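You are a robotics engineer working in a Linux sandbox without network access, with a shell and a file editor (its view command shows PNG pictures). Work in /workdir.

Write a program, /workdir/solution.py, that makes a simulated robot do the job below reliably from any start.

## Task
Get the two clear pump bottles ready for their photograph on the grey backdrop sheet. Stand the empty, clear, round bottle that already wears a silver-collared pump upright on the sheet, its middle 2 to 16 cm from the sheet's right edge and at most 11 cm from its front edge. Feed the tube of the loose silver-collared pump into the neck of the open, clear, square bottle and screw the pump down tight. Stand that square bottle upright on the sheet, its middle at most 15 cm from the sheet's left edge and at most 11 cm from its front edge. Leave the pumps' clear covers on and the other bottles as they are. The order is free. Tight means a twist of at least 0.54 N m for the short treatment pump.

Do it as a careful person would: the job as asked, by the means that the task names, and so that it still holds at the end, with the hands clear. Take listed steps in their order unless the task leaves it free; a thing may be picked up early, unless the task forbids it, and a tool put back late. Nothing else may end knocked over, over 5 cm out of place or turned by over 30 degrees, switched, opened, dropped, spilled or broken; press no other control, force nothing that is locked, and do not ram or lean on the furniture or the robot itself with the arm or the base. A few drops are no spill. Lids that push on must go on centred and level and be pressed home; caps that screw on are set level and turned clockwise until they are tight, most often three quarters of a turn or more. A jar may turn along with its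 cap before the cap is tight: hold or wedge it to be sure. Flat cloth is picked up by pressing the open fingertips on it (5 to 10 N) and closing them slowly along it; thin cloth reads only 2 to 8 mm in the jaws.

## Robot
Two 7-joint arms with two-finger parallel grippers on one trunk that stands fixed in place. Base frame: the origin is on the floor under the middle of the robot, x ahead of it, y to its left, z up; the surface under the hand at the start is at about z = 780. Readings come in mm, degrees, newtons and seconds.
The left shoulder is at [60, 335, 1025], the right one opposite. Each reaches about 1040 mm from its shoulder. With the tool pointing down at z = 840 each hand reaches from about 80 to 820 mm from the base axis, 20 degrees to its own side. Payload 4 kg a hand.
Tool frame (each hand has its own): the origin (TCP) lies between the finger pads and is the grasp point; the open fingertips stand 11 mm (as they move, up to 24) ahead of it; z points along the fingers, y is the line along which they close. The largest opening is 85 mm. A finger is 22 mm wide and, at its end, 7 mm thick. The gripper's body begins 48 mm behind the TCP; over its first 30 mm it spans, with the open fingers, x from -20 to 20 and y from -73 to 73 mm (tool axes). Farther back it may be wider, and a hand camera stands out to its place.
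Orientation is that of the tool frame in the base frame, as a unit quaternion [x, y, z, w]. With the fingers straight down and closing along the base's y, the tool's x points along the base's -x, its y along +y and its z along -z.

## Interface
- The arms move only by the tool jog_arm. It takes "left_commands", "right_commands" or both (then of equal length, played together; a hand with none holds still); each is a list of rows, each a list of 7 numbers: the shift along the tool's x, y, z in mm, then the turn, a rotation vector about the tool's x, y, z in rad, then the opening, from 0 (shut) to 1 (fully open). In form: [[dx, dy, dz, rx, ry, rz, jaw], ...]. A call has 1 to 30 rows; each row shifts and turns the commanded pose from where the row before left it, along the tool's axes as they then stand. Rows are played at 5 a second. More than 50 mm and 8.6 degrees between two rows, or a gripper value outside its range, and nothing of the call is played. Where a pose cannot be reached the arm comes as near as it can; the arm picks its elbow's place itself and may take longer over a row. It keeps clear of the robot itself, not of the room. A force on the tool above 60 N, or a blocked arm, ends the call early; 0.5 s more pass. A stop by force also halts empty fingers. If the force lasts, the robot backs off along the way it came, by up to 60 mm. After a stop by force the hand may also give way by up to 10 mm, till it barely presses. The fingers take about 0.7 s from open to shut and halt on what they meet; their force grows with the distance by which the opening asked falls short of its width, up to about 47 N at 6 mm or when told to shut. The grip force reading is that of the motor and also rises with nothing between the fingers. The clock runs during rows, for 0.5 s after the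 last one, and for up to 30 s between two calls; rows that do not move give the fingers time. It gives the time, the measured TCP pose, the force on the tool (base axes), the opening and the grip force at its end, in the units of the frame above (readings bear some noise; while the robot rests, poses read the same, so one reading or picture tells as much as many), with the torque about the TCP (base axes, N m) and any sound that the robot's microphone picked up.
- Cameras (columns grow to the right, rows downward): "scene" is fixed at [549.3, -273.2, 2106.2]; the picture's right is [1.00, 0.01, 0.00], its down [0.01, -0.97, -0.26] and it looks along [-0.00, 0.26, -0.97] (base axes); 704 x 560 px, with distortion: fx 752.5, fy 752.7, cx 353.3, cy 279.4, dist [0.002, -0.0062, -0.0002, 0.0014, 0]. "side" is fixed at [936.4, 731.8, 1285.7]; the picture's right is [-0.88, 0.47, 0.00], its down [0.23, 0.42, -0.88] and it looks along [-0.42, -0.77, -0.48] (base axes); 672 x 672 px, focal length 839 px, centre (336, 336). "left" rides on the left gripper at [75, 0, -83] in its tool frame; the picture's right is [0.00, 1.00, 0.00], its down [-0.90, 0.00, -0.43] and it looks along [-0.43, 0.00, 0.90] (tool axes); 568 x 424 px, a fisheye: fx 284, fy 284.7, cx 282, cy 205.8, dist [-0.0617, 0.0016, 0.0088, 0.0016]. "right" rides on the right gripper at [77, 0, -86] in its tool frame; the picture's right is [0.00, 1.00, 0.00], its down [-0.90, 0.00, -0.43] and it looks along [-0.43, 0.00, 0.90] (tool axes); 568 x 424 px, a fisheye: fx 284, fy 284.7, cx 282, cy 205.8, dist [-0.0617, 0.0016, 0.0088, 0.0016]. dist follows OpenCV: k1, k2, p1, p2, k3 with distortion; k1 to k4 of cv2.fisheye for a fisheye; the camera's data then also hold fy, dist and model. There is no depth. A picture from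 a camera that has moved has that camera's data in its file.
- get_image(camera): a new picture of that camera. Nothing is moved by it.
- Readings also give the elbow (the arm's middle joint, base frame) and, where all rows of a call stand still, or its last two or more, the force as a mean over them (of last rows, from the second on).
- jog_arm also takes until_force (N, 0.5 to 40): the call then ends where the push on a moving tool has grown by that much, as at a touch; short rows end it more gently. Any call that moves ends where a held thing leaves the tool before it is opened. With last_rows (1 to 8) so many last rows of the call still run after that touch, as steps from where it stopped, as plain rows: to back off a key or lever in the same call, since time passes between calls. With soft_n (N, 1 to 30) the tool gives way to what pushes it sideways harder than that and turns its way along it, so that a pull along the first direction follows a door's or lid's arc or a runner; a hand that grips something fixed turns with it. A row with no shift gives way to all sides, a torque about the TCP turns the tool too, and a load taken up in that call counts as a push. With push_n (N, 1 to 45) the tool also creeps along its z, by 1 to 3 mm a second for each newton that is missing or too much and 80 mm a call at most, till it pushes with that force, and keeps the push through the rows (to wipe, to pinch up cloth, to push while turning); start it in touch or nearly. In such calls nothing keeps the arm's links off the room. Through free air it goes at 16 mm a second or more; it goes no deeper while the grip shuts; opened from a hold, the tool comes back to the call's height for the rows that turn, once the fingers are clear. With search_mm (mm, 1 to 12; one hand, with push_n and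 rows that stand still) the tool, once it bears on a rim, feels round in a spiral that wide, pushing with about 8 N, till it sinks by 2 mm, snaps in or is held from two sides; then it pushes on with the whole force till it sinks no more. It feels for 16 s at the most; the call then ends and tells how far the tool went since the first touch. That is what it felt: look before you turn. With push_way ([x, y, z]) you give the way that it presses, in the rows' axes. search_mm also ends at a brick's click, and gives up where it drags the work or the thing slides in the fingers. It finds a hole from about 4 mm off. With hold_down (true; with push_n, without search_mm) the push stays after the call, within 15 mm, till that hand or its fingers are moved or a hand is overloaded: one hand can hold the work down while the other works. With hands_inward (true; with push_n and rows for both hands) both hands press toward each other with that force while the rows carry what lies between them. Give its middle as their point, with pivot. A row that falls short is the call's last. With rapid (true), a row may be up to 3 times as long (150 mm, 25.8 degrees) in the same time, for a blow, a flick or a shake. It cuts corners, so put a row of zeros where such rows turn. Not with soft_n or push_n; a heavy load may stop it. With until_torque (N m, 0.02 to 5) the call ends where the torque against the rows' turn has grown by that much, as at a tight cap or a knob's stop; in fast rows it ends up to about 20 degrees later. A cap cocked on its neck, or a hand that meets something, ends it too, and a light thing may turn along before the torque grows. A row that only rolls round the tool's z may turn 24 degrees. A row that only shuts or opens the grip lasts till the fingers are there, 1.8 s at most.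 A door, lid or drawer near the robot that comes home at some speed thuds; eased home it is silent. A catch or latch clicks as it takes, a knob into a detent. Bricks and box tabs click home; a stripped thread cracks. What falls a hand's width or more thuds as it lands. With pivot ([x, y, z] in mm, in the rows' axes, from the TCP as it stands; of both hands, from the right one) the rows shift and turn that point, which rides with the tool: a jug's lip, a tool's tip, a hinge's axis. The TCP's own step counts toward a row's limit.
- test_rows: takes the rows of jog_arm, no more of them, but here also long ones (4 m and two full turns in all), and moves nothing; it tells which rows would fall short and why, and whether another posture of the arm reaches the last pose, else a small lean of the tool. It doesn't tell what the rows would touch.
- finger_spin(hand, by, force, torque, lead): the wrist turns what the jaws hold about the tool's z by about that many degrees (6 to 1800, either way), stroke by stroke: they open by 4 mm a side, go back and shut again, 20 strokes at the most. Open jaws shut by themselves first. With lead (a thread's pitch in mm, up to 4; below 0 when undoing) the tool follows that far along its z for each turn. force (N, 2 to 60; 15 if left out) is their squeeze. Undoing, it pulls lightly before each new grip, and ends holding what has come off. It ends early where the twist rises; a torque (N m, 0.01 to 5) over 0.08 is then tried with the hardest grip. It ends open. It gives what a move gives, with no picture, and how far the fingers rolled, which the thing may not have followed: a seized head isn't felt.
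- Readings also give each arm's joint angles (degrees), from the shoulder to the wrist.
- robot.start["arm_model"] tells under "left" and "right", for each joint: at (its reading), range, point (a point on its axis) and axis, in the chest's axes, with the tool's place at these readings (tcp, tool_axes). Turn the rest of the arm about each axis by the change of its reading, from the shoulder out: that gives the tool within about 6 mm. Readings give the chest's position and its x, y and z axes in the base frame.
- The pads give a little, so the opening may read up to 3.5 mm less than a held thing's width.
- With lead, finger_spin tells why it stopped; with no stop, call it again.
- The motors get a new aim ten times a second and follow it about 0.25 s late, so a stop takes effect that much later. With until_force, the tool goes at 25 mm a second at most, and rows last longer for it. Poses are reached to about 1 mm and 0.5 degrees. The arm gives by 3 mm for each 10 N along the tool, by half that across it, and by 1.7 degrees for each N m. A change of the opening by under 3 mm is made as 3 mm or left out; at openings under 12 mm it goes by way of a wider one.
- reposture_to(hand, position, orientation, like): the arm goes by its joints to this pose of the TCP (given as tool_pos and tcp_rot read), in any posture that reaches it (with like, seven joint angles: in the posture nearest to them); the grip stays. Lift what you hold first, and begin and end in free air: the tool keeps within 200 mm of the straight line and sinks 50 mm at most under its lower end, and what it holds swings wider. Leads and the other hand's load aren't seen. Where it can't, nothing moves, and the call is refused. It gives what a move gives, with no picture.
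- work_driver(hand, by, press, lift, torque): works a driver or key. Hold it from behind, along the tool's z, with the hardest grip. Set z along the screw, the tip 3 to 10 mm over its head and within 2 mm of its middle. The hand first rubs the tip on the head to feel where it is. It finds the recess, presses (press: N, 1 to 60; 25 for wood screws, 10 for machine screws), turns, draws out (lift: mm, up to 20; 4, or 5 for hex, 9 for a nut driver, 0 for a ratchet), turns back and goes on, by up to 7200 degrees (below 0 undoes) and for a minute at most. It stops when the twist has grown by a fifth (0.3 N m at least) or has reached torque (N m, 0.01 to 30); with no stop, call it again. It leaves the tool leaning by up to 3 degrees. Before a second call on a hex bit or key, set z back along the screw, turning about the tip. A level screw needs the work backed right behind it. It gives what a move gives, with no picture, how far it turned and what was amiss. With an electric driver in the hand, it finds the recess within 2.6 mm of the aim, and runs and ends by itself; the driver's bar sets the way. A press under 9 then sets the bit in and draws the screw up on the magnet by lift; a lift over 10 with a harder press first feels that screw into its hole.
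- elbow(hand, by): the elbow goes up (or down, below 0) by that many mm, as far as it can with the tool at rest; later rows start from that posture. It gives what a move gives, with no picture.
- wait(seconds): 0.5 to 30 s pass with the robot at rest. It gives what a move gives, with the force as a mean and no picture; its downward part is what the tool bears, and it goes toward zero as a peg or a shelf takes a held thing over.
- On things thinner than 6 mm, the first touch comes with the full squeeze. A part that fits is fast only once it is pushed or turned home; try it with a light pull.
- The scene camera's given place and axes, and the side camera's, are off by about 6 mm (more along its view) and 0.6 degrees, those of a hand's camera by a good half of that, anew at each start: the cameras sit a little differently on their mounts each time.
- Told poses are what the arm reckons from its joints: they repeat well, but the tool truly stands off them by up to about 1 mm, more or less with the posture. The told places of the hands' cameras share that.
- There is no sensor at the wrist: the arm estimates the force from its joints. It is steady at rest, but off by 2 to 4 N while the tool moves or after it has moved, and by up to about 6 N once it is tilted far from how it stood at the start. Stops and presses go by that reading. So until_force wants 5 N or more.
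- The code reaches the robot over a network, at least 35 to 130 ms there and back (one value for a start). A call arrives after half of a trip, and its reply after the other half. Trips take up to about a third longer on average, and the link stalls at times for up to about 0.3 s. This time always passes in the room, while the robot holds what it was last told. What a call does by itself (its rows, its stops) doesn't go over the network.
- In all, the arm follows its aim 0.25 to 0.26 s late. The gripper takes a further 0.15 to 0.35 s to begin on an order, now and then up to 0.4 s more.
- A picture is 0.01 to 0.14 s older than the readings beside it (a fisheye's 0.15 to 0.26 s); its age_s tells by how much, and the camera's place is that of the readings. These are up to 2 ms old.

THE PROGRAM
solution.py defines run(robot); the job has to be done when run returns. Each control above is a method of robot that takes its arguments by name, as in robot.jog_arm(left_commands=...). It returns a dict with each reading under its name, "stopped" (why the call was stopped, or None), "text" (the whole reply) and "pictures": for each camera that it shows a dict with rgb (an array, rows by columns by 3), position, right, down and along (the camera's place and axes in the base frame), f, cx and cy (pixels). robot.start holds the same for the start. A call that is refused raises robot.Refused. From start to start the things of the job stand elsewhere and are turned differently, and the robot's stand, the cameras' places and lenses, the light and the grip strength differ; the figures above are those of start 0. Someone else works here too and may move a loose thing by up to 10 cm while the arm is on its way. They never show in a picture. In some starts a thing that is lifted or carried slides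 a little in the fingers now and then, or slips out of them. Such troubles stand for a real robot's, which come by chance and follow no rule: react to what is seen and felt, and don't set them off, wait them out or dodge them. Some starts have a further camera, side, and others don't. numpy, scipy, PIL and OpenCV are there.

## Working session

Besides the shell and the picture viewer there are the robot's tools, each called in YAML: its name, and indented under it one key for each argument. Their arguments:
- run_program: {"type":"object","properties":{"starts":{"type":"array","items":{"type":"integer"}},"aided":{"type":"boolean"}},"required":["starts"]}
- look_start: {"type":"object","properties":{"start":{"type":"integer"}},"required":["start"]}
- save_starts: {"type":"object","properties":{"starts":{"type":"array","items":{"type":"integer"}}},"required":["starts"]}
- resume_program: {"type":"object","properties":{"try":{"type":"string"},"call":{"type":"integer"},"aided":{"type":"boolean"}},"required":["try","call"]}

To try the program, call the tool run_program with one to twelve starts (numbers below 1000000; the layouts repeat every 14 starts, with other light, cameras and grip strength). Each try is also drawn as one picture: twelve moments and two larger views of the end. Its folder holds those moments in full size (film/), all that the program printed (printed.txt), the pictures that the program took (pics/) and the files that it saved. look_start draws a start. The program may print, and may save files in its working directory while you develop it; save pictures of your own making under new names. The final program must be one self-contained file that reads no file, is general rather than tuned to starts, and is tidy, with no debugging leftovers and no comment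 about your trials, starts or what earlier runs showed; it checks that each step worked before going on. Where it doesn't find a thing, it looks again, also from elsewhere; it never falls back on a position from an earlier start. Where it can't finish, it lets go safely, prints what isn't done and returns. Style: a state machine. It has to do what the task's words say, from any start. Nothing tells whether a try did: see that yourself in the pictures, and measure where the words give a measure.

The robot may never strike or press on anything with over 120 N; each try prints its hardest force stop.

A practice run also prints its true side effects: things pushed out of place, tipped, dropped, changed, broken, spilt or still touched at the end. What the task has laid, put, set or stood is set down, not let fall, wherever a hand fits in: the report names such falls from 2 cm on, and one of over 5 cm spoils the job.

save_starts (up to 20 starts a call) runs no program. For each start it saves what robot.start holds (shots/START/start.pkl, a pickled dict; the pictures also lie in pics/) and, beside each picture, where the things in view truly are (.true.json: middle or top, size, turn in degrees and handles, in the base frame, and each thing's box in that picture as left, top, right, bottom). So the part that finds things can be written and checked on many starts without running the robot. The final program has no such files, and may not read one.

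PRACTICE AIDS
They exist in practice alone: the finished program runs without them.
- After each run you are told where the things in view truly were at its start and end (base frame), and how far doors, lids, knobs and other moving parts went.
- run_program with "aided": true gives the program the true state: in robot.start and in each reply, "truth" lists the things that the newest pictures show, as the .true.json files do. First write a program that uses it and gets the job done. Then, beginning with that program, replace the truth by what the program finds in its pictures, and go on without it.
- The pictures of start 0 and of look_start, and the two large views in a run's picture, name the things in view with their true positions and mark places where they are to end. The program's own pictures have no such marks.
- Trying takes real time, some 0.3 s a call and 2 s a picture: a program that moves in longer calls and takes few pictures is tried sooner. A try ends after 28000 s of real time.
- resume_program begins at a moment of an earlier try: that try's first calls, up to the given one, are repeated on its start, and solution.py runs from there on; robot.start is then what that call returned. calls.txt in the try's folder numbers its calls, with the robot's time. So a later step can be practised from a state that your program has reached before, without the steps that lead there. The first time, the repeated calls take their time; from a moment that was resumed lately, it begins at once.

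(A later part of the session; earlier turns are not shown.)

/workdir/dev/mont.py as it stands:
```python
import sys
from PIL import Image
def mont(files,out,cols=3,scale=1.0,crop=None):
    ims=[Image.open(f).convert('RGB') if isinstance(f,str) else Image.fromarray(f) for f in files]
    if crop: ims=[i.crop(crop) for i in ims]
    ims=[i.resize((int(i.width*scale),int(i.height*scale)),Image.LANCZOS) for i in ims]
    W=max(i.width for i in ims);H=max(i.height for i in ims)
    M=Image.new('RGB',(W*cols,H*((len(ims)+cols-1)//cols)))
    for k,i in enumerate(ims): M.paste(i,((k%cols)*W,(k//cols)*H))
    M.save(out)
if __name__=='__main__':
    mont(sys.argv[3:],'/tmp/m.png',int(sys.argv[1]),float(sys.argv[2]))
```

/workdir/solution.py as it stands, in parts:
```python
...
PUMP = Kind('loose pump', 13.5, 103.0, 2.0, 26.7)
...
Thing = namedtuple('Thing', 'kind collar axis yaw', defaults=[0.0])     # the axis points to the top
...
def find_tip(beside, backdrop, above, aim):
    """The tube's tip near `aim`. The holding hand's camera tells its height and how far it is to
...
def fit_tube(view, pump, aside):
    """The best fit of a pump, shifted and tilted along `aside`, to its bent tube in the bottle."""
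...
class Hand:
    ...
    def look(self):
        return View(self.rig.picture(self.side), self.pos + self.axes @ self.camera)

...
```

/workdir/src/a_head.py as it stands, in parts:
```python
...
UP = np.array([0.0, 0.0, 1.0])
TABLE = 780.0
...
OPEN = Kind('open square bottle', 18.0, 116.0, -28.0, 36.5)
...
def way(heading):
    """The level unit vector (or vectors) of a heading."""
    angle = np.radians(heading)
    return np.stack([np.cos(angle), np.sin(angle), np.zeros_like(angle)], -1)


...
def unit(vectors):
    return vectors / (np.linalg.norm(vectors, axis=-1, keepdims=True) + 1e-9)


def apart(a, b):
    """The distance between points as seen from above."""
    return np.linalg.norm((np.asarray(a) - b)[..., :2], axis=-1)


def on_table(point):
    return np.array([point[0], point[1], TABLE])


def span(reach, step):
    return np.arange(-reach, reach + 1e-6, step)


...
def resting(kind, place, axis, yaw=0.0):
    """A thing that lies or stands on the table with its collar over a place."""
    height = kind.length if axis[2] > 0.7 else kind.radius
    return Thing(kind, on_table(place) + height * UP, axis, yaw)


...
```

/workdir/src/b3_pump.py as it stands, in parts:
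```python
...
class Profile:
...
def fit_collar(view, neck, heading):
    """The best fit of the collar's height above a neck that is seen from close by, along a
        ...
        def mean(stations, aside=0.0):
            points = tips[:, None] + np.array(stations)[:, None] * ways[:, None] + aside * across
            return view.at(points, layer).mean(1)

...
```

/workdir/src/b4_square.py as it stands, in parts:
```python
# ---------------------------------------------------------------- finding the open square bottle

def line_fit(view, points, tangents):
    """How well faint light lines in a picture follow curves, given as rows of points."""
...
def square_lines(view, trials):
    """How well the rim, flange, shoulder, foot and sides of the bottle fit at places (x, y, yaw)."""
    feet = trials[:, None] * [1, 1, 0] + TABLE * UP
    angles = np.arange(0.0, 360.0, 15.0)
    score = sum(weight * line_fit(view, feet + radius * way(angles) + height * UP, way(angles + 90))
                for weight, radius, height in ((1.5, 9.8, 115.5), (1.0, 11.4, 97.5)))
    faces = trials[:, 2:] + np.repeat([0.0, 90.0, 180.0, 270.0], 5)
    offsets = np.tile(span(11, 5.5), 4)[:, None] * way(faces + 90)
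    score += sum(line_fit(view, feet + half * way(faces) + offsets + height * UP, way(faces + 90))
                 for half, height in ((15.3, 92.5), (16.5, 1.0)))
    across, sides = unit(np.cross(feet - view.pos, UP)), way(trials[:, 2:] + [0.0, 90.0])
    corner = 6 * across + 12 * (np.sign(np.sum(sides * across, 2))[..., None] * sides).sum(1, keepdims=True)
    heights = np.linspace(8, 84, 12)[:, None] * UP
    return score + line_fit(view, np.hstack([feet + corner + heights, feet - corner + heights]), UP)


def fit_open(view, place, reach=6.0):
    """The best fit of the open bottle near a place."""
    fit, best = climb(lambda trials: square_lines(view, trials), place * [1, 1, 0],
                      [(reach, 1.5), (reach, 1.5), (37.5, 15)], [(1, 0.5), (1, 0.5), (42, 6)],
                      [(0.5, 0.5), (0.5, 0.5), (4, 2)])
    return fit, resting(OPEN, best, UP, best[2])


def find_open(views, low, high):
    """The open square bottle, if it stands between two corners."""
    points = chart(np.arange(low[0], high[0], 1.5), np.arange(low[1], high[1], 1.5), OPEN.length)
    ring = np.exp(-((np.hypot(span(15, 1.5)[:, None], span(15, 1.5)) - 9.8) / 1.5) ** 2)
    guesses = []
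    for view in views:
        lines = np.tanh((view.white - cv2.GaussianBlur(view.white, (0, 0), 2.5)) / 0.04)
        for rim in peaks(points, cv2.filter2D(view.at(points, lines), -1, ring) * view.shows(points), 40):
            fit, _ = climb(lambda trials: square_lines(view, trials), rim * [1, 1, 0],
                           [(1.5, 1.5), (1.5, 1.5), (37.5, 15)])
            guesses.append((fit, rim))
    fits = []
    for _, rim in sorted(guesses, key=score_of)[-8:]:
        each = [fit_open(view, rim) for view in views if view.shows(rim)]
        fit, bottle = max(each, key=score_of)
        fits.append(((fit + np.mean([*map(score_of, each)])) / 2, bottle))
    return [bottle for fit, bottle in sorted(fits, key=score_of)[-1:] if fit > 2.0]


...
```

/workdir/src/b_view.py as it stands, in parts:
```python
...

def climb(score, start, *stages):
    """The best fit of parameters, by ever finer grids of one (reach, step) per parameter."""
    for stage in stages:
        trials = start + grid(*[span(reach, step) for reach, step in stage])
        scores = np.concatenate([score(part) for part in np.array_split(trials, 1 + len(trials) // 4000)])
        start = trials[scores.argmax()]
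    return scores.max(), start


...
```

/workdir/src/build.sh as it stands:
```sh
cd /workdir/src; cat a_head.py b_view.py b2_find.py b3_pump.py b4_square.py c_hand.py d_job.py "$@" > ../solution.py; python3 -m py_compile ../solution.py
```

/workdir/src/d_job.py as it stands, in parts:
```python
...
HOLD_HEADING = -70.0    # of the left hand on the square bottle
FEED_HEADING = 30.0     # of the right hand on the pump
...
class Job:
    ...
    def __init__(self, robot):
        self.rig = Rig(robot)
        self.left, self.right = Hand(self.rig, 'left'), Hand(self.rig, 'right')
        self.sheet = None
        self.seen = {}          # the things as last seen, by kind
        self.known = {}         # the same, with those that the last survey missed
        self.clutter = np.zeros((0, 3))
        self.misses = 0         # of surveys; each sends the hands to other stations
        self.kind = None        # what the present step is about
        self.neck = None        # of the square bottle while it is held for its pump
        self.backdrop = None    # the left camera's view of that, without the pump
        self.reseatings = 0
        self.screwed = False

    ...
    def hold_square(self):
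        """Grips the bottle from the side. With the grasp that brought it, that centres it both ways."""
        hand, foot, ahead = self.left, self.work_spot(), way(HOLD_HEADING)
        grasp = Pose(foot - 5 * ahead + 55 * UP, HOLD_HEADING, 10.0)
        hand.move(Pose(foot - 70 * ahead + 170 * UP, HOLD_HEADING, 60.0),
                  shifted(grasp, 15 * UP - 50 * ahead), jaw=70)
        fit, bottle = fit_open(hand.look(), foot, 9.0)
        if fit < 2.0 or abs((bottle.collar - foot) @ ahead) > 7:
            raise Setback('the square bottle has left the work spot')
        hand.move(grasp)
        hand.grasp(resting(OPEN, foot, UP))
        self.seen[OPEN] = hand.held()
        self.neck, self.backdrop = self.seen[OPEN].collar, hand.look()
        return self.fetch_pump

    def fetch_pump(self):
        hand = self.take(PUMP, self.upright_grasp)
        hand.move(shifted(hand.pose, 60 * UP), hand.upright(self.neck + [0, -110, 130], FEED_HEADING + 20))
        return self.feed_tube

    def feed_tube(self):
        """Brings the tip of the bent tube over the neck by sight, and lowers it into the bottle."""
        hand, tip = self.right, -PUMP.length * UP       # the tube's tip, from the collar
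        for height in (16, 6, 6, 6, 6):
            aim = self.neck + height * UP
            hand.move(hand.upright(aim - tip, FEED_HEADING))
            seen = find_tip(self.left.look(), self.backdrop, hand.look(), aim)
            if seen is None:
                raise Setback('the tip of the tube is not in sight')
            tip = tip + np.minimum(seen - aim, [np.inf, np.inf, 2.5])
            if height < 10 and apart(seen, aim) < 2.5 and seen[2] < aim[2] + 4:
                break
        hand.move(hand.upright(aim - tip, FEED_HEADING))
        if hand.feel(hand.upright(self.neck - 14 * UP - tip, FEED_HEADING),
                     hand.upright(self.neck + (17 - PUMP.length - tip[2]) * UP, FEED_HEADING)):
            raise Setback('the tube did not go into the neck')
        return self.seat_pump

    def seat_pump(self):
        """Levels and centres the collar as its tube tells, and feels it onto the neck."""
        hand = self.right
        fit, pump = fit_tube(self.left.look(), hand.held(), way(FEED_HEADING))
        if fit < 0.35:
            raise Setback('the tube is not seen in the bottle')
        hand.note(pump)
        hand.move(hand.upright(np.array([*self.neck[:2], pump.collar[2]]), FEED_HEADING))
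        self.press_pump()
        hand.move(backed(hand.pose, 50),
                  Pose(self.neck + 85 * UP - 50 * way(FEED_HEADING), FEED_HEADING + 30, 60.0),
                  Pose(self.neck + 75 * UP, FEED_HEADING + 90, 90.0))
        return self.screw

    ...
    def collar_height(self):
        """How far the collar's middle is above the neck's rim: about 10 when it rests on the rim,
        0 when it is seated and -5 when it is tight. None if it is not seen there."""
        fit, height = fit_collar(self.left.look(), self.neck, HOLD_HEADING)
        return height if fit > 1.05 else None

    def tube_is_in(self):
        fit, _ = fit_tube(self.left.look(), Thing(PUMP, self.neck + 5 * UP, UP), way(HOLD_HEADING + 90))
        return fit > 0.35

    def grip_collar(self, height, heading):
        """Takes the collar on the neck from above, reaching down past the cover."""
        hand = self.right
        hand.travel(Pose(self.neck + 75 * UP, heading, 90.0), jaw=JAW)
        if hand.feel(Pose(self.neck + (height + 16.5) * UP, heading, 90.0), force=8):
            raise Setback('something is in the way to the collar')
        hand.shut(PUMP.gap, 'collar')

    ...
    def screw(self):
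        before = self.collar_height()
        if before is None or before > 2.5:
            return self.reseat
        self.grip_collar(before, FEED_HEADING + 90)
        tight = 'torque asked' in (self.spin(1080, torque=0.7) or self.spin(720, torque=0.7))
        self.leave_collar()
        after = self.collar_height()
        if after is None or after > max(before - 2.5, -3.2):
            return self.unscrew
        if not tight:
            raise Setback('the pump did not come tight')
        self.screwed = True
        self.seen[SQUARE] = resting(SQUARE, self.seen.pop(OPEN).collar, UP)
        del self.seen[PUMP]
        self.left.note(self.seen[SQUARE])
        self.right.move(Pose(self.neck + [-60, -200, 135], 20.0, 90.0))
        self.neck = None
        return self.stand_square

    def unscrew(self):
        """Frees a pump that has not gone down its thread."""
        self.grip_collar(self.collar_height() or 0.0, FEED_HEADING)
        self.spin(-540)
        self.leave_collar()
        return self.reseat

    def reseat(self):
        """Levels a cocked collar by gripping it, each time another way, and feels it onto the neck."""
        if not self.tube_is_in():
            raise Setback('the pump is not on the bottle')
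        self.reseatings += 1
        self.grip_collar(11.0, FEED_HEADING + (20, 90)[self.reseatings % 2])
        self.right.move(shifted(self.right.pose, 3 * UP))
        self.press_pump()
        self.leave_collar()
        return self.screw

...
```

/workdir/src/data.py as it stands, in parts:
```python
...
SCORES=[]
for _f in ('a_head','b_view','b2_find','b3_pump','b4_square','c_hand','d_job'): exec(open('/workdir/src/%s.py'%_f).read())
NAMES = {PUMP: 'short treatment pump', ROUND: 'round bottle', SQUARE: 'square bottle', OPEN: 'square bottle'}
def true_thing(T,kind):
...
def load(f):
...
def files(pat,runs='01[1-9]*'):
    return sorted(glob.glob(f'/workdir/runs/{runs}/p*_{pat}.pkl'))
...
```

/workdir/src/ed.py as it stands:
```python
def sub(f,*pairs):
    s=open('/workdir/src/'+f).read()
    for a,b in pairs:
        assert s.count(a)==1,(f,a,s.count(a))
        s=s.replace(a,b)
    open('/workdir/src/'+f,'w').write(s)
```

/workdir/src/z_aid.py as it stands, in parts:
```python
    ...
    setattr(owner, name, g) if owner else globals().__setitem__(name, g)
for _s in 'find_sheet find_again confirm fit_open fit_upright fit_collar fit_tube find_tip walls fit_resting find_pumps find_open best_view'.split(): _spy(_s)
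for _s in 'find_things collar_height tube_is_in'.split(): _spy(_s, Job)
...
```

```bash
cd /workdir; cat > /tmp/t9.py <<'EOF'
import sys; sys.path.insert(0,'/workdir/src')
from data import *
def lines4(view, trials):
    feet = trials[:, None, [0,1,3]] + TABLE * UP
    angles = np.arange(0.0, 360.0, 15.0)
    score = sum(weight * line_fit(view, feet + radius * way(angles) + height * UP, way(angles + 90))
                for weight, radius, height in ((1.5, 9.8, 115.5), (1.0, 11.4, 97.5)))
    faces = trials[:, 2:3] + np.repeat([0.0, 90.0, 180.0, 270.0], 5)
    offsets = np.tile(span(11, 5.5), 4)[:, None] * way(faces + 90)
    score += sum(line_fit(view, feet + half * way(faces) + offsets + height * UP, way(faces + 90))
                 for half, height in ((15.3, 92.5), (16.5, 1.0)))
    across, sides = unit(np.cross(feet - view.pos, UP)), way(trials[:, 2:3] + [0.0, 90.0])
    corner = 6 * across + 12 * (np.sign(np.sum(sides * across, 2))[..., None] * sides).sum(1, keepdims=True)
    heights = np.linspace(8, 84, 12)[:, None] * UP
    return score + line_fit(view, np.hstack([feet + corner + heights, feet - corner + heights]), UP)
right=way(HOLD_HEADING-90); ahead=way(HOLD_HEADING)
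for r in sorted(glob.glob('/workdir/runs/01[5-8]*')):
    fs=sorted(glob.glob(r+'/p*hold_square_left.pkl'))
    for f in fs:
        v=load(f); t=v.T['square bottle']; c=np.array(t['centre'],float)
        held=v.d['held_left']
        if held:
            neck=held[1]
            def sc(tr):
                p=on_table(neck)+tr[:,:1]*right
                return lines4(v,np.column_stack([p[:,0],p[:,1],np.full(len(p),HOLD_HEADING),tr[:,1]]))
            fit,b=climb(sc,np.zeros(2),[(6,0.5),(7,0.5)])
            print(v.name,'HELD fit %.2f'%fit,'at0 %.2f'%sc(np.zeros((1,2)))[0],'aside,dz',b,' truth-neck aside %.1f depth %.1f'%((c-neck)@right,(c-neck)@ahead))
        else:
            foot=np.array([*v.d['seen']['open square bottle'][0][:2],TABLE])
            f0,b0=fit_open(v,foot,9.)
            def sc(tr):
                p=foot+tr[:,:1]*right+tr[:,2:]*ahead
                return lines4(v,np.column_stack([p[:,0],p[:,1],np.full(len(p),HOLD_HEADING),tr[:,1]]))
            fit,b=climb(sc,np.zeros(3),[(9,1),(6,1),(12,1.5)],[(1,.5),(1,.5),(1.5,.5)])
            print(v.name,'free old %.2f depth %.1f'%(f0,(b0.collar-foot)@ahead),'new %.2f'%fit,b,' truth aside %.1f depth %.1f'%((c-foot)@right,(c-foot)@ahead))
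EOF
python3 /tmp/t9.py > /tmp/t9.txt; grep HELD /tmp/t9.txt | cut -c1-120; grep free /tmp/t9.txt | cut -c1-120
```

```text
start17/p008 HELD fit 2.54 at0 0.60 aside,dz [0.5 2.5]  truth-neck aside 1.4 depth 1.5
start18/p008 HELD fit 2.92 at0 2.04 aside,dz [-0.5  1. ]  truth-neck aside 0.2 depth -0.3
start19/p008 HELD fit 3.24 at0 0.72 aside,dz [0.5 1. ]  truth-neck aside -0.4 depth -0.0
start20/p008 HELD fit 2.56 at0 0.85 aside,dz [0.  1.5]  truth-neck aside -0.9 depth 0.0
start21/p008 HELD fit 2.83 at0 0.44 aside,dz [0. 2.]  truth-neck aside 0.0 depth 0.9
start22/p008 HELD fit 3.16 at0 1.89 aside,dz [0. 1.]  truth-neck aside -0.3 depth -0.0
start23/p008 HELD fit 2.97 at0 2.16 aside,dz [1.  0.5]  truth-neck aside 0.3 depth 0.6
start24/p008 HELD fit 3.07 at0 1.47 aside,dz [0.5 1.5]  truth-neck aside -0.5 depth 1.3
start25/p008 HELD fit 2.85 at0 0.91 aside,dz [0.5 1. ]  truth-neck aside 0.3 depth -0.0
start26/p008 HELD fit 2.77 at0 1.10 aside,dz [0.5 1.5]  truth-neck aside 0.9 depth 0.6
start27/p008 HELD fit 2.84 at0 0.92 aside,dz [0.  1.5]  truth-neck aside 0.7 depth -0.0
start11207/p008 HELD fit 2.51 at0 0.17 aside,dz [0.  1.5]  truth-neck aside 0.3 depth 0.6
start12608/p009 HELD fit 2.63 at0 0.86 aside,dz [0.5 1. ]  truth-neck aside -0.1 depth 0.9
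start12608/p019 HELD fit 2.30 at0 0.73 aside,dz [1.  1.5]  truth-neck aside 0.0 depth 0.9
start1400/p014 HELD fit 2.62 at0 1.75 aside,dz [-1.   0.5]  truth-neck aside -0.4 depth 1.3
start14009/p008 HELD fit 3.19 at0 0.74 aside,dz [1.  1.5]  truth-neck aside 2.0 depth 0.6
start15410/p008 HELD fit 2.57 at0 1.17 aside,dz [0.5 1. ]  truth-neck aside 0.7 depth -0.3
start15410/p025 HELD fit 2.68 at0 1.16 aside,dz [0. 1.]  truth-neck aside 0.6 depth -0.0
start16811/p008 HELD fit 2.83 at0 1.26 aside,dz [0.5 1. ]  truth-neck aside 0.2 depth 0.9
start2801/p008 HELD fit 2.72 at0 0.70 aside,dz [0.  1.5]  truth-neck aside -0.1 depth 0.0
start4202/p008 HELD fit 3.11 at0 1.73 aside,dz [0. 1.]  truth-neck aside -0.1 depth 0.0
start5603/p008 HELD fit 2.67 at0 2.36 aside,dz [-0.5  0. ]  truth-neck aside 0.5 depth 0.9
start7004/p008 HELD fit 2.45 at0 0.92 aside,dz [0.5 1.5]  truth-neck aside -0.3 depth 0.0
start8405/p008 HELD fit 2.62 at0 0.75 aside,dz [0.5 2. ]  truth-neck aside 0.8 depth 1.9
start9806/p008 HELD fit 2.99 at0 1.18 aside,dz [0.5 1. ]  truth-neck aside 0.9 depth -0.3
start9806/p019 HELD fit 3.12 at0 1.18 aside,dz [0.  1.5]  truth-neck aside 0.2 depth 0.9
start11207/p008 HELD fit 2.89 at0 1.15 aside,dz [0. 1.]  truth-neck aside -0.6 depth -0.0
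start11211/p008 HELD fit 2.56 at0 0.30 aside,dz [1.5 1.5]  truth-neck aside -0.1 depth 1.9
start16811/p008 HELD fit 2.43 at0 1.59 aside,dz [1.  0.5]  truth-neck aside 0.6 depth -0.3
start18204/p008 HELD fit 2.80 at0 1.23 aside,dz [0.5 1.5]  truth-neck aside 1.6 depth -0.7
start5603/p008 HELD fit 3.13 at0 2.79 aside,dz [-0.5 -0.5]  truth-neck aside 0.0 depth 0.9
start5610/p008 HELD fit 2.66 at0 0.21 aside,dz [-1.  3.]  truth-neck aside 1.4 depth 1.5
start8405/p008 HELD fit 2.53 at0 0.32 aside,dz [0.5 2. ]  truth-neck aside 1.1 depth 1.9
start9806/p008 HELD fit 3.09 at0 0.96 aside,dz [1.  1.5]  truth-neck aside 0.9 depth 0.6
start11211/p008 HELD fit 2.71 at0 0.77 aside,dz [0.5 1. ]  truth-neck aside -0.4 depth 1.0
start19601/p022 HELD fit 2.82 at0 1.15 aside,dz [ 0.  -2.5]  truth-neck aside -1.8 depth 1.6
start30/p008 HELD fit 2.94 at0 1.38 aside,dz [0.5 1. ]  truth-neck aside -0.3 depth 0.9
start31/p008 HELD fit 2.93 at0 1.38 aside,dz [-1.  1.]  truth-neck aside 0.1 depth 0.9
start31/p019 HELD fit 3.02 at0 1.86 aside,dz [-0.5  1. ]  truth-neck aside 0.3 depth 0.0
start32/p008 HELD fit 2.75 at0 1.59 aside,dz [-0.5  1.5]  truth-neck aside 0.5 depth -1.2
start33/p008 HELD fit 2.46 at0 0.46 aside,dz [1.  1.5]  truth-neck aside -0.4 depth 0.1
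start34/p008 HELD fit 3.33 at0 2.23 aside,dz [-0.5  1. ]  truth-neck aside 0.1 depth -0.0
start35/p008 HELD fit 2.85 at0 0.80 aside,dz [1. 1.]  truth-neck aside -0.4 depth 1.3
start36/p008 HELD fit 3.06 at0 1.01 aside,dz [-0.5  1. ]  truth-neck aside 0.3 depth 0.9
start37/p008 HELD fit 2.65 at0 0.09 aside,dz [0.5 1.5]  truth-neck aside 0.0 depth 0.9
start37/p019 HELD fit 2.41 at0 0.08 aside,dz [-0.5  1.5]  truth-neck aside 0.2 depth 0.9
start38/p008 HELD fit 3.16 at0 1.63 aside,dz [-1.5  1. ]  truth-neck aside 0.3 depth 1.0
start39/p008 HELD fit 2.81 at0 1.22 aside,dz [0.5 1. ]  truth-neck aside -0.2 depth 0.9
start17/p007 free old 3.23 depth 4.5 new 3.04 [-2.   2.5 -1.5]  truth aside -1.4 depth 0.9
start18/p007 free old 3.31 depth -0.6 new 3.12 [-2.   1.5 -3.5]  truth aside -2.1 depth -0.6
start19/p007 free old 3.41 depth 1.7 new 3.15 [0.  0.5 0. ]  truth aside 0.4 depth 0.0
start20/p007 free old 3.41 depth 1.5 new 3.20 [-1.   0.   1.5]  truth aside -1.1 depth -0.5
start21/p007 free old 3.41 depth 2.4 new 3.55 [-1.5  1.5 -1. ]  truth aside -1.3 depth 1.5
start22/p007 free old 3.49 depth 0.4 new 3.15 [-2.5  0.   0. ]  truth aside -1.8 depth -0.5
start23/p007 free old 3.52 depth 0.7 new 3.17 [-2.   0.   0.5]  truth aside -1.7 depth -0.5
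start24/p007 free old 3.22 depth 2.1 new 3.61 [-0.5 -0.5  3.5]  truth aside -3.0 depth 0.3
start25/p007 free old 2.96 depth 0.9 new 3.16 [0.  0.  1.5]  truth aside -2.9 depth -0.8
start26/p007 free old 3.61 depth 1.5 new 3.51 [-2.5  0.5  0.5]  truth aside -2.2 depth 0.9
start27/p007 free old 3.47 depth 2.5 new 3.16 [-3.   1.  -0.5]  truth aside -3.3 depth -0.1
start11207/p007 free old 3.07 depth -0.3 new 3.08 [-2.  -0.5  2. ]  truth aside -2.0 depth -0.8
start12608/p008 free old 3.38 depth 4.3 new 3.36 [0.  1.5 0.5]  truth aside -1.5 depth 1.3
start12608/p018 free old 3.43 depth 1.8 new 3.41 [-0.5 -0.5  3. ]  truth aside -1.7 depth 1.6
start1400/p013 free old 3.51 depth 2.6 new 2.99 [-2.  -0.5  3.5]  truth aside -3.5 depth 1.2
start14009/p007 free old 3.07 depth 3.3 new 3.17 [-4.   2.5 -3. ]  truth aside -4.7 depth -1.1
start15410/p007 free old 3.00 depth 1.8 new 2.83 [-4.  -0.5  3. ]  truth aside -1.9 depth -0.9
start15410/p024 free old 3.03 depth 1.1 new 2.88 [-4.  1. -1.]  truth aside -3.6 depth -1.0
start16811/p007 free old 3.48 depth 1.8 new 3.35 [-1.5  0.   1.5]  truth aside -1.2 depth 0.0
start2801/p007 free old 3.30 depth 3.6 new 2.88 [-4.   0.5  2. ]  truth aside -3.5 depth -1.6
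start4202/p007 free old 3.73 depth 2.1 new 3.56 [-3.   1.5 -2. ]  truth aside -3.5 depth -1.0
start5603/p007 free old 3.46 depth -0.3 new 3.02 [-1.   2.5 -6. ]  truth aside -0.5 depth 0.4
start7004/p007 free old 3.49 depth 1.0 new 3.40 [ 0.5 -0.5  2.5]  truth aside -2.2 depth -0.1
start8405/p007 free old 3.21 depth 4.7 new 3.04 [-3.  2. -1.]  truth aside -2.9 depth 1.8
start9806/p007 free old 3.59 depth 2.4 new 3.17 [-5.   0.   2.5]  truth aside -3.6 depth -0.9
start9806/p018 free old 3.63 depth 2.0 new 3.82 [-3.   3.5 -6.5]  truth aside -3.3 depth -0.7
start11207/p007 free old 3.32 depth 2.0 new 3.20 [-3.  0.  2.]  truth aside -3.2 depth 0.3
start11211/p007 free old 3.26 depth 1.6 new 3.02 [-1.5 -0.5  3. ]  truth aside -1.4 depth 0.4
start16811/p007 free old 3.44 depth -0.5 new 3.17 [-4.  -0.5  0.5]  truth aside -3.5 depth -1.4
start18204/p007 free old 3.53 depth 0.9 new 3.22 [-2.   2.  -3.5]  truth aside -1.9 depth -2.0
start19601/p007 free old 2.39 depth -1.1 new 3.50 [ 0. -3. -2.]  truth aside -2.2 depth 1.1
start19601/p014 free old 2.19 depth -6.2 new 3.56 [ 1.  -3.5  0.5]  truth aside -1.3 depth 1.6
start19601/p021 free old 2.23 depth -7.1 new 3.87 [ 0.5 -4.   1.5]  truth aside -1.8 depth 2.3
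start19601/p028 free old 2.06 depth -5.6 new 3.79 [ 0. -3.  0.]  truth aside -2.5 depth 1.0
start19601/p035 free old 2.05 depth -1.7 new 3.69 [ 0.5 -4.5  3. ]  truth aside -1.4 depth 1.1
start19601/p042 free old 2.23 depth -6.3 new 3.54 [ 0.  -3.5  0.5]  truth aside -1.9 depth 1.4
start19601/p049 free old 2.12 depth 1.1 new 3.50 [ 1.5 -4.5  4.5]  truth aside -1.3 depth 3.1
start19601/p056 free old 1.78 depth -9.3 new 3.83 [ 0.  -4.5  1. ]  truth aside -2.7 depth 0.9
start19601/p063 free old 1.98 depth -10.9 new 3.73 [ 1.5 -4.   0.5]  truth aside -0.3 depth 1.3
start19601/p070 free old 1.89 depth -6.3 new 3.63 [ 0.  -4.   1.5]  truth aside -2.4 depth 1.3
start19601/p077 free old 2.13 depth -6.6 new 3.57 [-1.  -3.5  1. ]  truth aside -1.8 depth 2.0
start19601/p084 free old 2.15 depth -7.6 new 3.55 [ 0.5 -5.   3. ]  truth aside -1.8 depth 0.9
start19601/p091 free old 2.07 depth -1.5 new 3.93 [ 0.  -4.5  1.5]  truth aside -2.4 depth 1.7
start19601/p098 free old 2.08 depth -7.4 new 3.65 [ 0.  -3.5 -1. ]  truth aside -2.0 depth -0.2
start19601/p105 free old 2.13 depth -6.7 new 3.74 [-0.5 -3.5  0.5]  truth aside -2.8 depth 1.0
start5603/p007 free old 3.30 depth 0.3 new 2.94 [-0.5 -1.5  3.5]  truth aside -1.0 depth 0.9
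start5610/p007 free old 2.81 depth 3.6 new 2.96 [-4.   1.5  0. ]  truth aside -2.8 depth -0.2
start8405/p007 free old 3.29 depth 4.9 new 3.39 [-1.   1.5  1. ]  truth aside -0.5 depth 2.1
start9806/p007 free old 3.42 depth 2.3 new 3.17 [-3.   2.5 -3.5]  truth aside -3.5 depth -0.7
start11211/p007 free old 3.23 depth 3.7 new 2.98 [-1.  0.  4.]  truth aside -0.6 depth 0.6
start19601/p007 free old 2.23 depth -9.7 new 3.61 [ 2.  -4.5  2.5]  truth aside 0.5 depth 0.8
start19601/p014 free old 2.67 depth -7.9 new 3.72 [ 1.  -3.5  0.5]  truth aside -1.0 depth 2.1
start19601/p021 free old 2.32 depth -7.1 new 3.70 [ 0.5 -3.5  0. ]  truth aside -1.1 depth 1.3
start30/p007 free old 3.67 depth 1.6 new 3.33 [ 0.5  1.  -1. ]  truth aside -0.3 depth 0.5
start31/p007 free old 3.35 depth 4.0 new 3.34 [-1.  1.  1.]  truth aside 0.2 depth 0.8
start31/p018 free old 3.16 depth 3.5 new 3.27 [-1.   1.   0.5]  truth aside -0.5 depth -0.0
start32/p007 free old 3.49 depth 1.7 new 3.46 [-2.5  2.  -3. ]  truth aside -1.4 depth -1.9
start33/p007 free old 2.88 depth 3.0 new 2.77 [-0.5  2.5 -2. ]  truth aside -1.6 depth -0.1
start34/p007 free old 3.62 depth 0.6 new 3.73 [-0.5  0.5 -0.5]  truth aside 0.2 depth -0.7
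start35/p007 free old 3.51 depth 1.9 new 3.31 [ 1.  -0.5  3. ]  truth aside -0.3 depth 1.0
start36/p007 free old 3.46 depth 2.9 new 3.40 [-0.5  0.5  1.5]  truth aside -1.1 depth 0.3
start37/p007 free old 3.12 depth 2.6 new 3.27 [-0.5  1.   0. ]  truth aside 0.0 depth 1.2
start37/p018 free old 3.04 depth 1.8 new 3.13 [-1.   0.5  1. ]  truth aside -0.9 depth 1.0
start38/p007 free old 3.41 depth 0.2 new 3.42 [-0.5  0.   0. ]  truth aside 0.2 depth 0.7
start39/p007 free old 3.39 depth 2.2 new 3.42 [ 0.5  1.  -0.5]  truth aside -0.3 depth 0.3
```

```bash
cd /workdir/src; cat /tmp/t3.py; cat ed.py; cp -r /workdir/src /workdir/src_bak_018; python3 - <<'EOF'
from ed import sub
sub('b4_square.py',
('''    """How well the rim, flange, shoulder, foot and sides of the bottle fit at places (x, y, yaw)."""
    feet = trials[:, None] * [1, 1, 0] + TABLE * UP
''','''    """How well the bottle's rim, flange, shoulder, foot and sides fit at places (x, y, z, yaw)."""
    feet, yaws = trials[:, None, :3], trials[:, 3:]
'''),
("faces = trials[:, 2:] + np.repeat","faces = yaws + np.repeat"),
("way(trials[:, 2:] + [0.0, 90.0])","way(yaws + [0.0, 90.0])"),
('''    fit, best = climb(lambda trials: square_lines(view, trials), place * [1, 1, 0],
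                      [(reach, 1.5), (reach, 1.5), (37.5, 15)], [(1, 0.5), (1, 0.5), (42, 6)],
                      [(0.5, 0.5), (0.5, 0.5), (4, 2)])
    return fit, resting(OPEN, best, UP, best[2])
''','''    fit, best = climb(lambda trials: square_lines(view, trials), np.append(on_table(place), 0),
                      [(reach, 1.5), (reach, 1.5), FIXED, (37.5, 15)], [(1, 0.5), (1, 0.5), FIXED, (42, 6)],
                      [(0.5, 0.5), (0.5, 0.5), FIXED, (4, 2)])
    return fit, resting(OPEN, best, UP, best[3])


def fit_face(view, foot, heading, depth):
    """The best fit of the shift by which the open bottle seems to be off its place. It is seen face
    on along a heading, and may be off by `depth` that way."""
    frame = np.stack([way(heading - 90), UP, way(heading)])

    def score(trials):
        return square_lines(view, np.column_stack([foot + trials @ frame, np.full(len(trials), heading)]))

    fit, best = climb(score, np.zeros(3), [(9, 1), (6, 1), (depth, 1.5)], [(1, 0.25), (1, 0.25), FIXED])
    return fit, best @ frame
'''),
('''climb(lambda trials: square_lines(view, trials), rim * [1, 1, 0],
                           [(1.5, 1.5), (1.5, 1.5), (37.5, 15)])''','''climb(lambda trials: square_lines(view, trials), np.append(on_table(rim), 0),
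                           [(1.5, 1.5), (1.5, 1.5), FIXED, (37.5, 15)])'''))
sub('b_view.py',('''def climb(score, start, *stages):''','''FIXED = (0, 1)      # the reach and step of a parameter that stays as it is


def climb(score, start, *stages):'''))
EOF
grep -n "(0, 1)" b3_pump.py
```

```text
import sys; sys.path.insert(0,'/workdir/src')
from data import *
from multiprocessing import Pool
fs=files('screw_left','01[1-6]*')+files('recover_left','01[1-6]*')+files('hold_square_left','015*')[1::2]
def one(f):
    v=load(f); neck=v.d['neck']
    if neck is None: neck=v.d['held_left'][1]
    P=v.T['short treatment pump']; tz=P['centre'][2]+42.8-neck[2]
    if apart(P['centre'],neck)>25: tz=-99
    t=time.process_time(); fit,h=fit_collar(v,neck,HOLD_HEADING)
    return v.name,tz,P['tilt'],fit,h,time.process_time()-t
with Pool(2) as p: R=p.map(one,fs)
for lo,hi in((-100,-50),(-8,-3),(-3,2),(2,30)):
    G=[r for r in R if lo<r[1]<=hi]; print(lo,hi,len(G),'fit',np.round(np.percentile([r[3] for r in G],[0,5,50,100]),2),'h',np.round(np.percentile([r[4] for r in G],[0,5,50,95,100]),2))
    if lo==2:
        for r in G: print('  %s true %.1f tilt %d fit %.2f h %.1f'%r[:5])
print(np.mean([r[5] for r in R]))
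def sub(f,*pairs):
    s=open('/workdir/src/'+f).read()
    for a,b in pairs:
        assert s.count(a)==1,(f,a,s.count(a))
        s=s.replace(a,b)
    open('/workdir/src/'+f,'w').write(s)
141:                           [(0, 1), (0, 1), (180 * turn, 4)], [(6, 3), (6, 3), (4 * turn, 2)])
203:    change = np.minimum(np.abs(now - before - np.median(now - before, (0, 1))).max(2) / 0.2, 1)
```

```bash
cd /workdir/src; python3 - <<'EOF'
from ed import sub
sub('b3_pump.py',("[(0, 1), (0, 1), (180 * turn, 4)]","[FIXED, FIXED, (180 * turn, 4)]"))
EOF
cat > /tmp/t10.py <<'EOF'
import sys; sys.path.insert(0,'/workdir/src')
from data import *
from multiprocessing import Pool
def one(r):
    out=[]; shift=None
    for f in sorted(glob.glob(r+'/p*_left.pkl')):
        st=os.path.basename(f)[5:-9]
        if st not in('hold_square','screw','recover'): continue
        v=load(f)
        if st=='hold_square':
            if v.d['held_left']:
                t=time.process_time()
                sfit,shift=fit_face(v,on_table(v.d['held_left'][1]),HOLD_HEADING,0)
            continue
        neck=v.d['neck']
        if neck is None or shift is None: continue
        P=v.T['short treatment pump']; tz=P['centre'][2]+42.8-neck[2]
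        if apart(P['centre'],neck)>25: tz=-99
        fit,h=fit_collar(v,neck,HOLD_HEADING)
        v.pos=v.pos-shift
        fit2,h2=fit_collar(v,neck,HOLD_HEADING)
        out.append((v.name,tz,P['tilt'],fit,h,fit2,h2,sfit,shift[2]))
    return out
with Pool(4) as p: R=sum(p.map(one,sorted(glob.glob('/workdir/runs/01[2-8]*'))),[])
pc=lambda a:np.round(np.percentile(a,[0,5,50,95,100]),2)
for lo,hi in((-100,-50),(-8,-3),(-3,2),(2,30)):
    G=[r for r in R if lo<r[1]<=hi]
    if not G: continue
    print(lo,hi,len(G),'\n  old fit',pc([r[3] for r in G]),'h',pc([r[4] for r in G]),'err sd %.2f'%np.std([r[4]-r[1] for r in G]),'\n  new fit',pc([r[5] for r in G]),'h',pc([r[6] for r in G]),'err sd %.2f'%np.std([r[6]-r[1] for r in G]))
    if lo==2:
        for r in G: print('  %s true %.1f tilt %d fit %.2f h %.1f  new %.2f %.1f'%r[:7])
print('face fits',pc([r[7] for r in R]),'dz',pc([r[8] for r in R]))
EOF
nproc; python3 /tmp/t10.py
```

```text
2multiprocessing.pool.RemoteTraceback: 
"""
Traceback (most recent call last):
  File "/tmp/t10.py", line 11, in one
    if v.d['held_left']:
       ~~~^^^^^^^^^^^^^
KeyError: 'held_left'
"""

The above exception was the direct cause of the following exception:

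Traceback (most recent call last):
  File "/tmp/t10.py", line 24, in <module>
    with Pool(4) as p: R=sum(p.map(one,sorted(glob.glob('/workdir/runs/01[2-8]*'))),[])
                             ~~~~~^^^^^^^^^^^^^^^^^^^^^^^^^^^^^^^^^^^^^^^^^^^^^^^^^
KeyError: 'held_left'
```

```bash
cd /workdir/src; sed -i "s/01\[2-8\]\*/01[4-8]*/; s/if v.d\['held_left'\]:/if v.d.get('held_left'):/; s/Pool(4)/Pool(2)/; s/neck=v.d\['neck'\]/neck=v.d.get('neck')/" /tmp/t10.py; python3 /tmp/t10.py
```

```text
-100 -50 6 
  old fit [0.65 0.66 0.73 0.85 0.88] h [ 2.    3.25 15.62 18.56 18.75] err sd 6.22 
  new fit [0.61 0.61 0.71 0.85 0.88] h [-0.5  -0.19  4.62 17.5  17.5 ] err sd 7.41
-8 -3 45 
  old fit [1.54 1.65 1.91 2.04 2.11] h [-8.75 -6.45 -5.   -4.05 -2.75] err sd 0.95 
  new fit [1.6  1.7  1.91 2.04 2.11] h [-7.25 -7.   -6.25 -5.55 -5.  ] err sd 0.44
-3 2 75 
  old fit [1.41 1.57 1.7  1.84 1.88] h [-4.5  -2.08 -0.75  0.5   1.75] err sd 1.03 
  new fit [1.41 1.57 1.71 1.83 1.88] h [-2.25 -2.25 -1.5  -0.75 -0.5 ] err sd 0.38
2 30 41 
  old fit [0.98 1.23 1.31 1.99 2.02] h [ 4.25  4.5  12.75 13.   13.  ] err sd 4.53 
  new fit [0.95 1.23 1.31 1.99 2.06] h [ 2.75  3.25 11.25 11.5  11.5 ] err sd 4.38
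  start16811/p011 true 16.8 tilt 16 fit 1.95 h 8.2  new 1.93 7.2
  start16811/p012 true 16.8 tilt 16 fit 1.94 h 8.5  new 1.96 7.2
  start16811/p015 true 16.8 tilt 16 fit 1.98 h 9.0  new 1.99 7.8
  start16811/p018 true 16.8 tilt 16 fit 2.02 h 9.2  new 2.06 8.0
  start16811/p019 true 16.8 tilt 16 fit 2.01 h 9.2  new 2.04 7.8
  start16811/p022 true 9.8 tilt 13 fit 1.71 h 4.2  new 1.77 3.2
  start2801/p015 true 9.8 tilt 15 fit 1.63 h 4.5  new 1.77 2.8
  start2801/p016 true 9.8 tilt 15 fit 1.62 h 4.5  new 1.80 2.8
  start4202/p015 true 9.8 tilt 7 fit 1.54 h 11.0  new 1.54 9.8
  start4202/p016 true 9.8 tilt 7 fit 1.52 h 11.0  new 1.52 9.8
  start9806/p030 true 9.8 tilt 13 fit 1.30 h 13.0  new 1.30 11.5
  start9806/p031 true 9.8 tilt 13 fit 1.30 h 13.0  new 1.30 11.5
  start9806/p034 true 9.8 tilt 13 fit 1.28 h 13.0  new 1.28 11.5
  start9806/p035 true 9.8 tilt 13 fit 1.29 h 13.0  new 1.29 11.5
  start9806/p036 true 9.8 tilt 13 fit 1.27 h 13.0  new 1.27 11.5
  start9806/p037 true 9.8 tilt 13 fit 1.26 h 13.0  new 1.26 11.5
  start9806/p038 true 9.8 tilt 13 fit 1.24 h 12.5  new 1.24 11.0
  start9806/p039 true 9.8 tilt 13 fit 1.24 h 12.8  new 1.24 11.2
  start9806/p040 true 9.8 tilt 13 fit 1.31 h 13.0  new 1.31 11.5
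  start9806/p041 true 9.8 tilt 13 fit 1.30 h 13.0  new 1.30 11.5
  start9806/p042 true 9.8 tilt 13 fit 1.24 h 12.8  new 1.24 11.2
  start9806/p043 true 9.8 tilt 13 fit 1.25 h 12.8  new 1.25 11.2
  start9806/p044 true 9.8 tilt 13 fit 1.31 h 12.8  new 1.31 11.2
  start9806/p045 true 9.8 tilt 13 fit 1.31 h 12.8  new 1.31 11.2
  start9806/p048 true 9.8 tilt 13 fit 1.23 h 12.5  new 1.23 11.0
  start9806/p049 true 9.8 tilt 13 fit 1.23 h 12.8  new 1.23 11.2
  start9806/p052 true 9.8 tilt 13 fit 1.23 h 13.0  new 1.23 11.5
  start9806/p053 true 9.8 tilt 13 fit 1.27 h 13.0  new 1.27 11.5
  start9806/p056 true 9.8 tilt 13 fit 1.24 h 13.0  new 1.24 11.5
  start9806/p057 true 9.8 tilt 13 fit 1.24 h 13.0  new 1.24 11.5
  start9806/p060 true 9.8 tilt 13 fit 1.30 h 13.0  new 1.30 11.5
  start9806/p061 true 9.8 tilt 13 fit 1.33 h 13.0  new 1.33 11.5
  start9806/p064 true 9.8 tilt 13 fit 1.39 h 13.0  new 1.39 11.5
  start9806/p065 true 9.8 tilt 13 fit 1.38 h 12.8  new 1.38 11.2
  start16811/p011 true 17.8 tilt 18 fit 1.94 h 9.0  new 1.94 8.2
  start16811/p012 true 17.8 tilt 18 fit 1.99 h 9.2  new 1.96 8.5
  start16811/p014 true 9.8 tilt 12 fit 1.79 h 4.8  new 1.79 4.0
  start18204/p016 true 9.8 tilt 8 fit 1.46 h 12.2  new 1.49 11.0
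  start18204/p018 true 9.8 tilt 7 fit 1.33 h 12.0  new 1.49 10.2
  start9806/p016 true 9.8 tilt 9 fit 1.21 h 12.8  new 1.19 11.2
  start9806/p018 true 9.8 tilt 9 fit 0.98 h 13.0  new 0.95 11.5
face fits [2.06 2.5  2.89 3.21 3.58] dz [-2.5  -0.25  1.25  2.    3.  ]
```

```bash
cd /workdir/src; cat > /tmp/t11.py <<'EOF'
import sys; sys.path.insert(0,'/workdir/src')
from data import *
from multiprocessing import Pool
right=way(HOLD_HEADING-90); ahead=way(HOLD_HEADING)
offs=[(0,0),(0,12),(0,-12),(0,20),(0,-20),(0,35),(0,-35),(14,0),(25,0),(-45,10)]
def one(f):
    v=load(f)
    if v.d.get('held_left') or 'seen' not in v.d: return None
    foot=np.array([*v.d['seen']['open square bottle'][0][:2],TABLE]); o=[]
    for a,d in offs:
        t=time.process_time()
        fit,s=fit_face(v,foot-a*right-d*ahead,HOLD_HEADING,9); o.append((fit,s@ahead,time.process_time()-t))
    return o
with Pool(2) as p: R=np.array([r for r in p.map(one,files('hold_square_left','01[58]*')) if r])
for i,o in enumerate(offs): print(o,np.round(np.percentile(R[:,i,0],[0,10,50,90,100]),2),np.round(np.percentile(R[:,i,1],[0,10,50,90,100]),1))
print(R[...,2].mean())
EOF
python3 /tmp/t11.py
```

```text
(0, 0) [2.72 3.04 3.26 3.59 3.77] [-4.5 -2.1 -0.   2.7  4.5]
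(0, 12) [2.6  2.72 2.97 3.32 3.64] [6.  7.5 9.  9.  9. ]
(0, -12) [2.57 2.71 3.11 3.51 3.64] [-9.  -9.  -9.  -1.5 -0. ]
(0, 20) [1.63 1.87 2.06 2.33 2.65] [-4.5 -2.1  9.   9.   9. ]
(0, -20) [1.6  2.03 2.55 2.76 2.93] [-9.  -9.  -9.  -7.5  3. ]
(0, 35) [1.26 1.43 1.7  1.92 2.05] [-3.   4.5  9.   9.   9. ]
(0, -35) [1.57 1.73 1.83 2.01 2.12] [-7.5 -6.   1.5  6.6  9. ]
(14, 0) [0.82 1.08 1.46 1.99 2.7 ] [-3.  -2.1  3.   7.2  9. ]
(25, 0) [0.81 0.83 0.91 1.07 1.25] [-9.  -8.1 -4.5  6.6  9. ]
(-45, 10) [0.95 1.11 1.31 1.52 1.69] [-9.  -7.2  3.   9.   9. ]
0.20305543343703697
```

```bash
cd /workdir/src; python3 - <<'EOF'
from ed import sub
sub('d_job.py',
('''        self.backdrop = None    # the left camera's view of that, without the pump
''','''        self.skew = None        # how far off the left camera sees it
        self.backdrop = None    # that camera's view of it, without the pump
'''),
('''        fit, bottle = fit_open(hand.look(), foot, 9.0)
        if fit < 2.0 or abs((bottle.collar - foot) @ ahead) > 7:
''','''        fit, shift = fit_face(hand.look(), foot, HOLD_HEADING, 9.0)
        if fit < 2.2 or abs(shift @ ahead) > 8:
'''),
('''        self.neck, self.backdrop = self.seen[OPEN].collar, hand.look()
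        return self.fetch_pump
''','''        self.neck, self.backdrop = self.seen[OPEN].collar, hand.look()
        _, self.skew = fit_face(self.backdrop, on_table(self.neck), HOLD_HEADING, 0.0)
        return self.fetch_pump

    def neck_view(self):
        """The left camera's view, set right by the bottle that its hand holds."""
        view = self.left.look()
        view.pos = view.pos - self.skew
        return view
'''),
("find_tip(self.left.look(), self.backdrop","find_tip(self.neck_view(), self.backdrop"),
("fit_tube(self.left.look(), hand.held()","fit_tube(self.neck_view(), hand.held()"),
('''about 10 when it rests on the rim,
        0 when it is seated and -5 when it is tight.''','''about 10 when it rests on the rim,
        -1 when it is seated and -6 when it is tight.'''),
("fit_collar(self.left.look(), self.neck","fit_collar(self.neck_view(), self.neck"),
("fit_tube(self.left.look(), Thing(PUMP","fit_tube(self.neck_view(), Thing(PUMP"),
("before > 2.5:","before > 1.2:"),
("max(before - 2.5, -3.2)","max(before - 3.0, -3.7)"),
("(height + 16.5) * UP","(height + 17.5) * UP"),
("self.grip_collar(self.collar_height() or 0.0, FEED_HEADING)","self.grip_collar(self.collar_height() or -1.0, FEED_HEADING)"),
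("self.grip_collar(11.0,","self.grip_collar(10.0,"))
sub('z_aid.py',("confirm fit_open fit_upright","confirm fit_open fit_face fit_upright"))
EOF
sh build.sh z_aid.py; awk 'length>112' ../solution.py | head -20; python3 -m pyflakes ../solution.py 2>&1 | head
```

```text
    second_fit, second = tube_end(above, np.exp(above.white) / 200, first, np.cross(UP, across), across, (8, 12))
        reply = self.rig.call('finger_spin', hand='right', by=by, force=25, lead=math.copysign(3.2, by), **options)
            if not p and (t is not [x for x in ts if x['name'] == 'round bottle'][0] or ('round bottle' in _truth and min(abs(t['yaw'] - y) for y in (1, 2, -179)) < 2)): continue
        _n[0] += 1; d = dict(rep['pictures'][a['camera']]); d['truth'] = dict(_truth); d['cam'] = a['camera']; d['fresh'] = [t['name'] for t in rep.get('truth') or []]
                d['pose_' + h.side] = (h.pos, h.axes); d['mount_' + h.side] = h.camera; d['gap_' + h.side] = h.reading('finger_gap')
            d['neck'] = job.neck; d['screwed'] = job.screwed; d['seen'] = {k.name: tuple(t[1:]) for k, t in job.seen.items()}
        pickle.dump(d, open('p%03d_%s_%s.pkl' % (_n[0], _state[0], a['camera']), 'wb')); LOG('  pic', _n[0], a['camera'])
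                LOG('t%.0f' % r['time'], h.side[0], p.pos, round(p.heading), round(p.pitch), 'F', h.reading('force'), 'gap', h.reading('finger_gap'), 'J', np.round(h.reading('joint angles')).astype(int).tolist(), (rep['stopped'] or '')[:90], rep.get('heard') or '', rep.get('fingers rolled') or '')
                if tool != 'get_image' and h.side + '_commands' in a: LOG('      in hand', name, np.round(now[1], 1), t['yaw'], t['tilt'])
            if old and old[0] == now[0] and np.linalg.norm(old[1] - now[1]) > 7 and not ('pump' in name and (job.screwed or _state[0] == 'screw')):
                NOTE('t%.0f' % r['time'], _state[0], 'SLID' if now[0] else 'MOVED', name, np.round(now[1] - old[1]), 'now', t['centre'], t['yaw'], t['tilt'], 'hands', [int(np.linalg.norm(x.pos - (c if now[0] else old[1]))) for x in (job.left, job.right)])
    if isinstance(x, Thing): return '%s %s %s%s' % (x.kind.name, x.collar, np.round(x.axis * 57.3), ' %.0f' % x.yaw if x.kind == OPEN else '')
        if _depth[0] == 0 or name in ('walls',) or (_depth[0] == 1 and name in ('fit_upright', 'fit_tube', 'fit_resting', 'fit_collar')) or (_depth[0] == 1 and name == 'fit_open'): LOG('    ' + name, _show(out), *(['aim', a[3]] if name == 'find_tip' else []))
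for _s in 'find_sheet find_again confirm fit_open fit_face fit_upright fit_collar fit_tube find_tip walls fit_resting find_pumps find_open best_view'.split(): _spy(_s)
for _s in 'survey fetch_square hold_square move_lying make_room fetch_pump feed_tube seat_pump screw unscrew reseat stand_square stand_lying move_standing recover'.split(): _wrap(_s)
    print(out.getvalue().strip().split('\n')[-1], 't=%.0f' % _job[0].rig.readings['time'], len(_trail), 'states', [s for s in _trail if s in ('reseat', 'unscrew', 'make_room', 'move_standing')])
python3.13: No module named pyflakes
```

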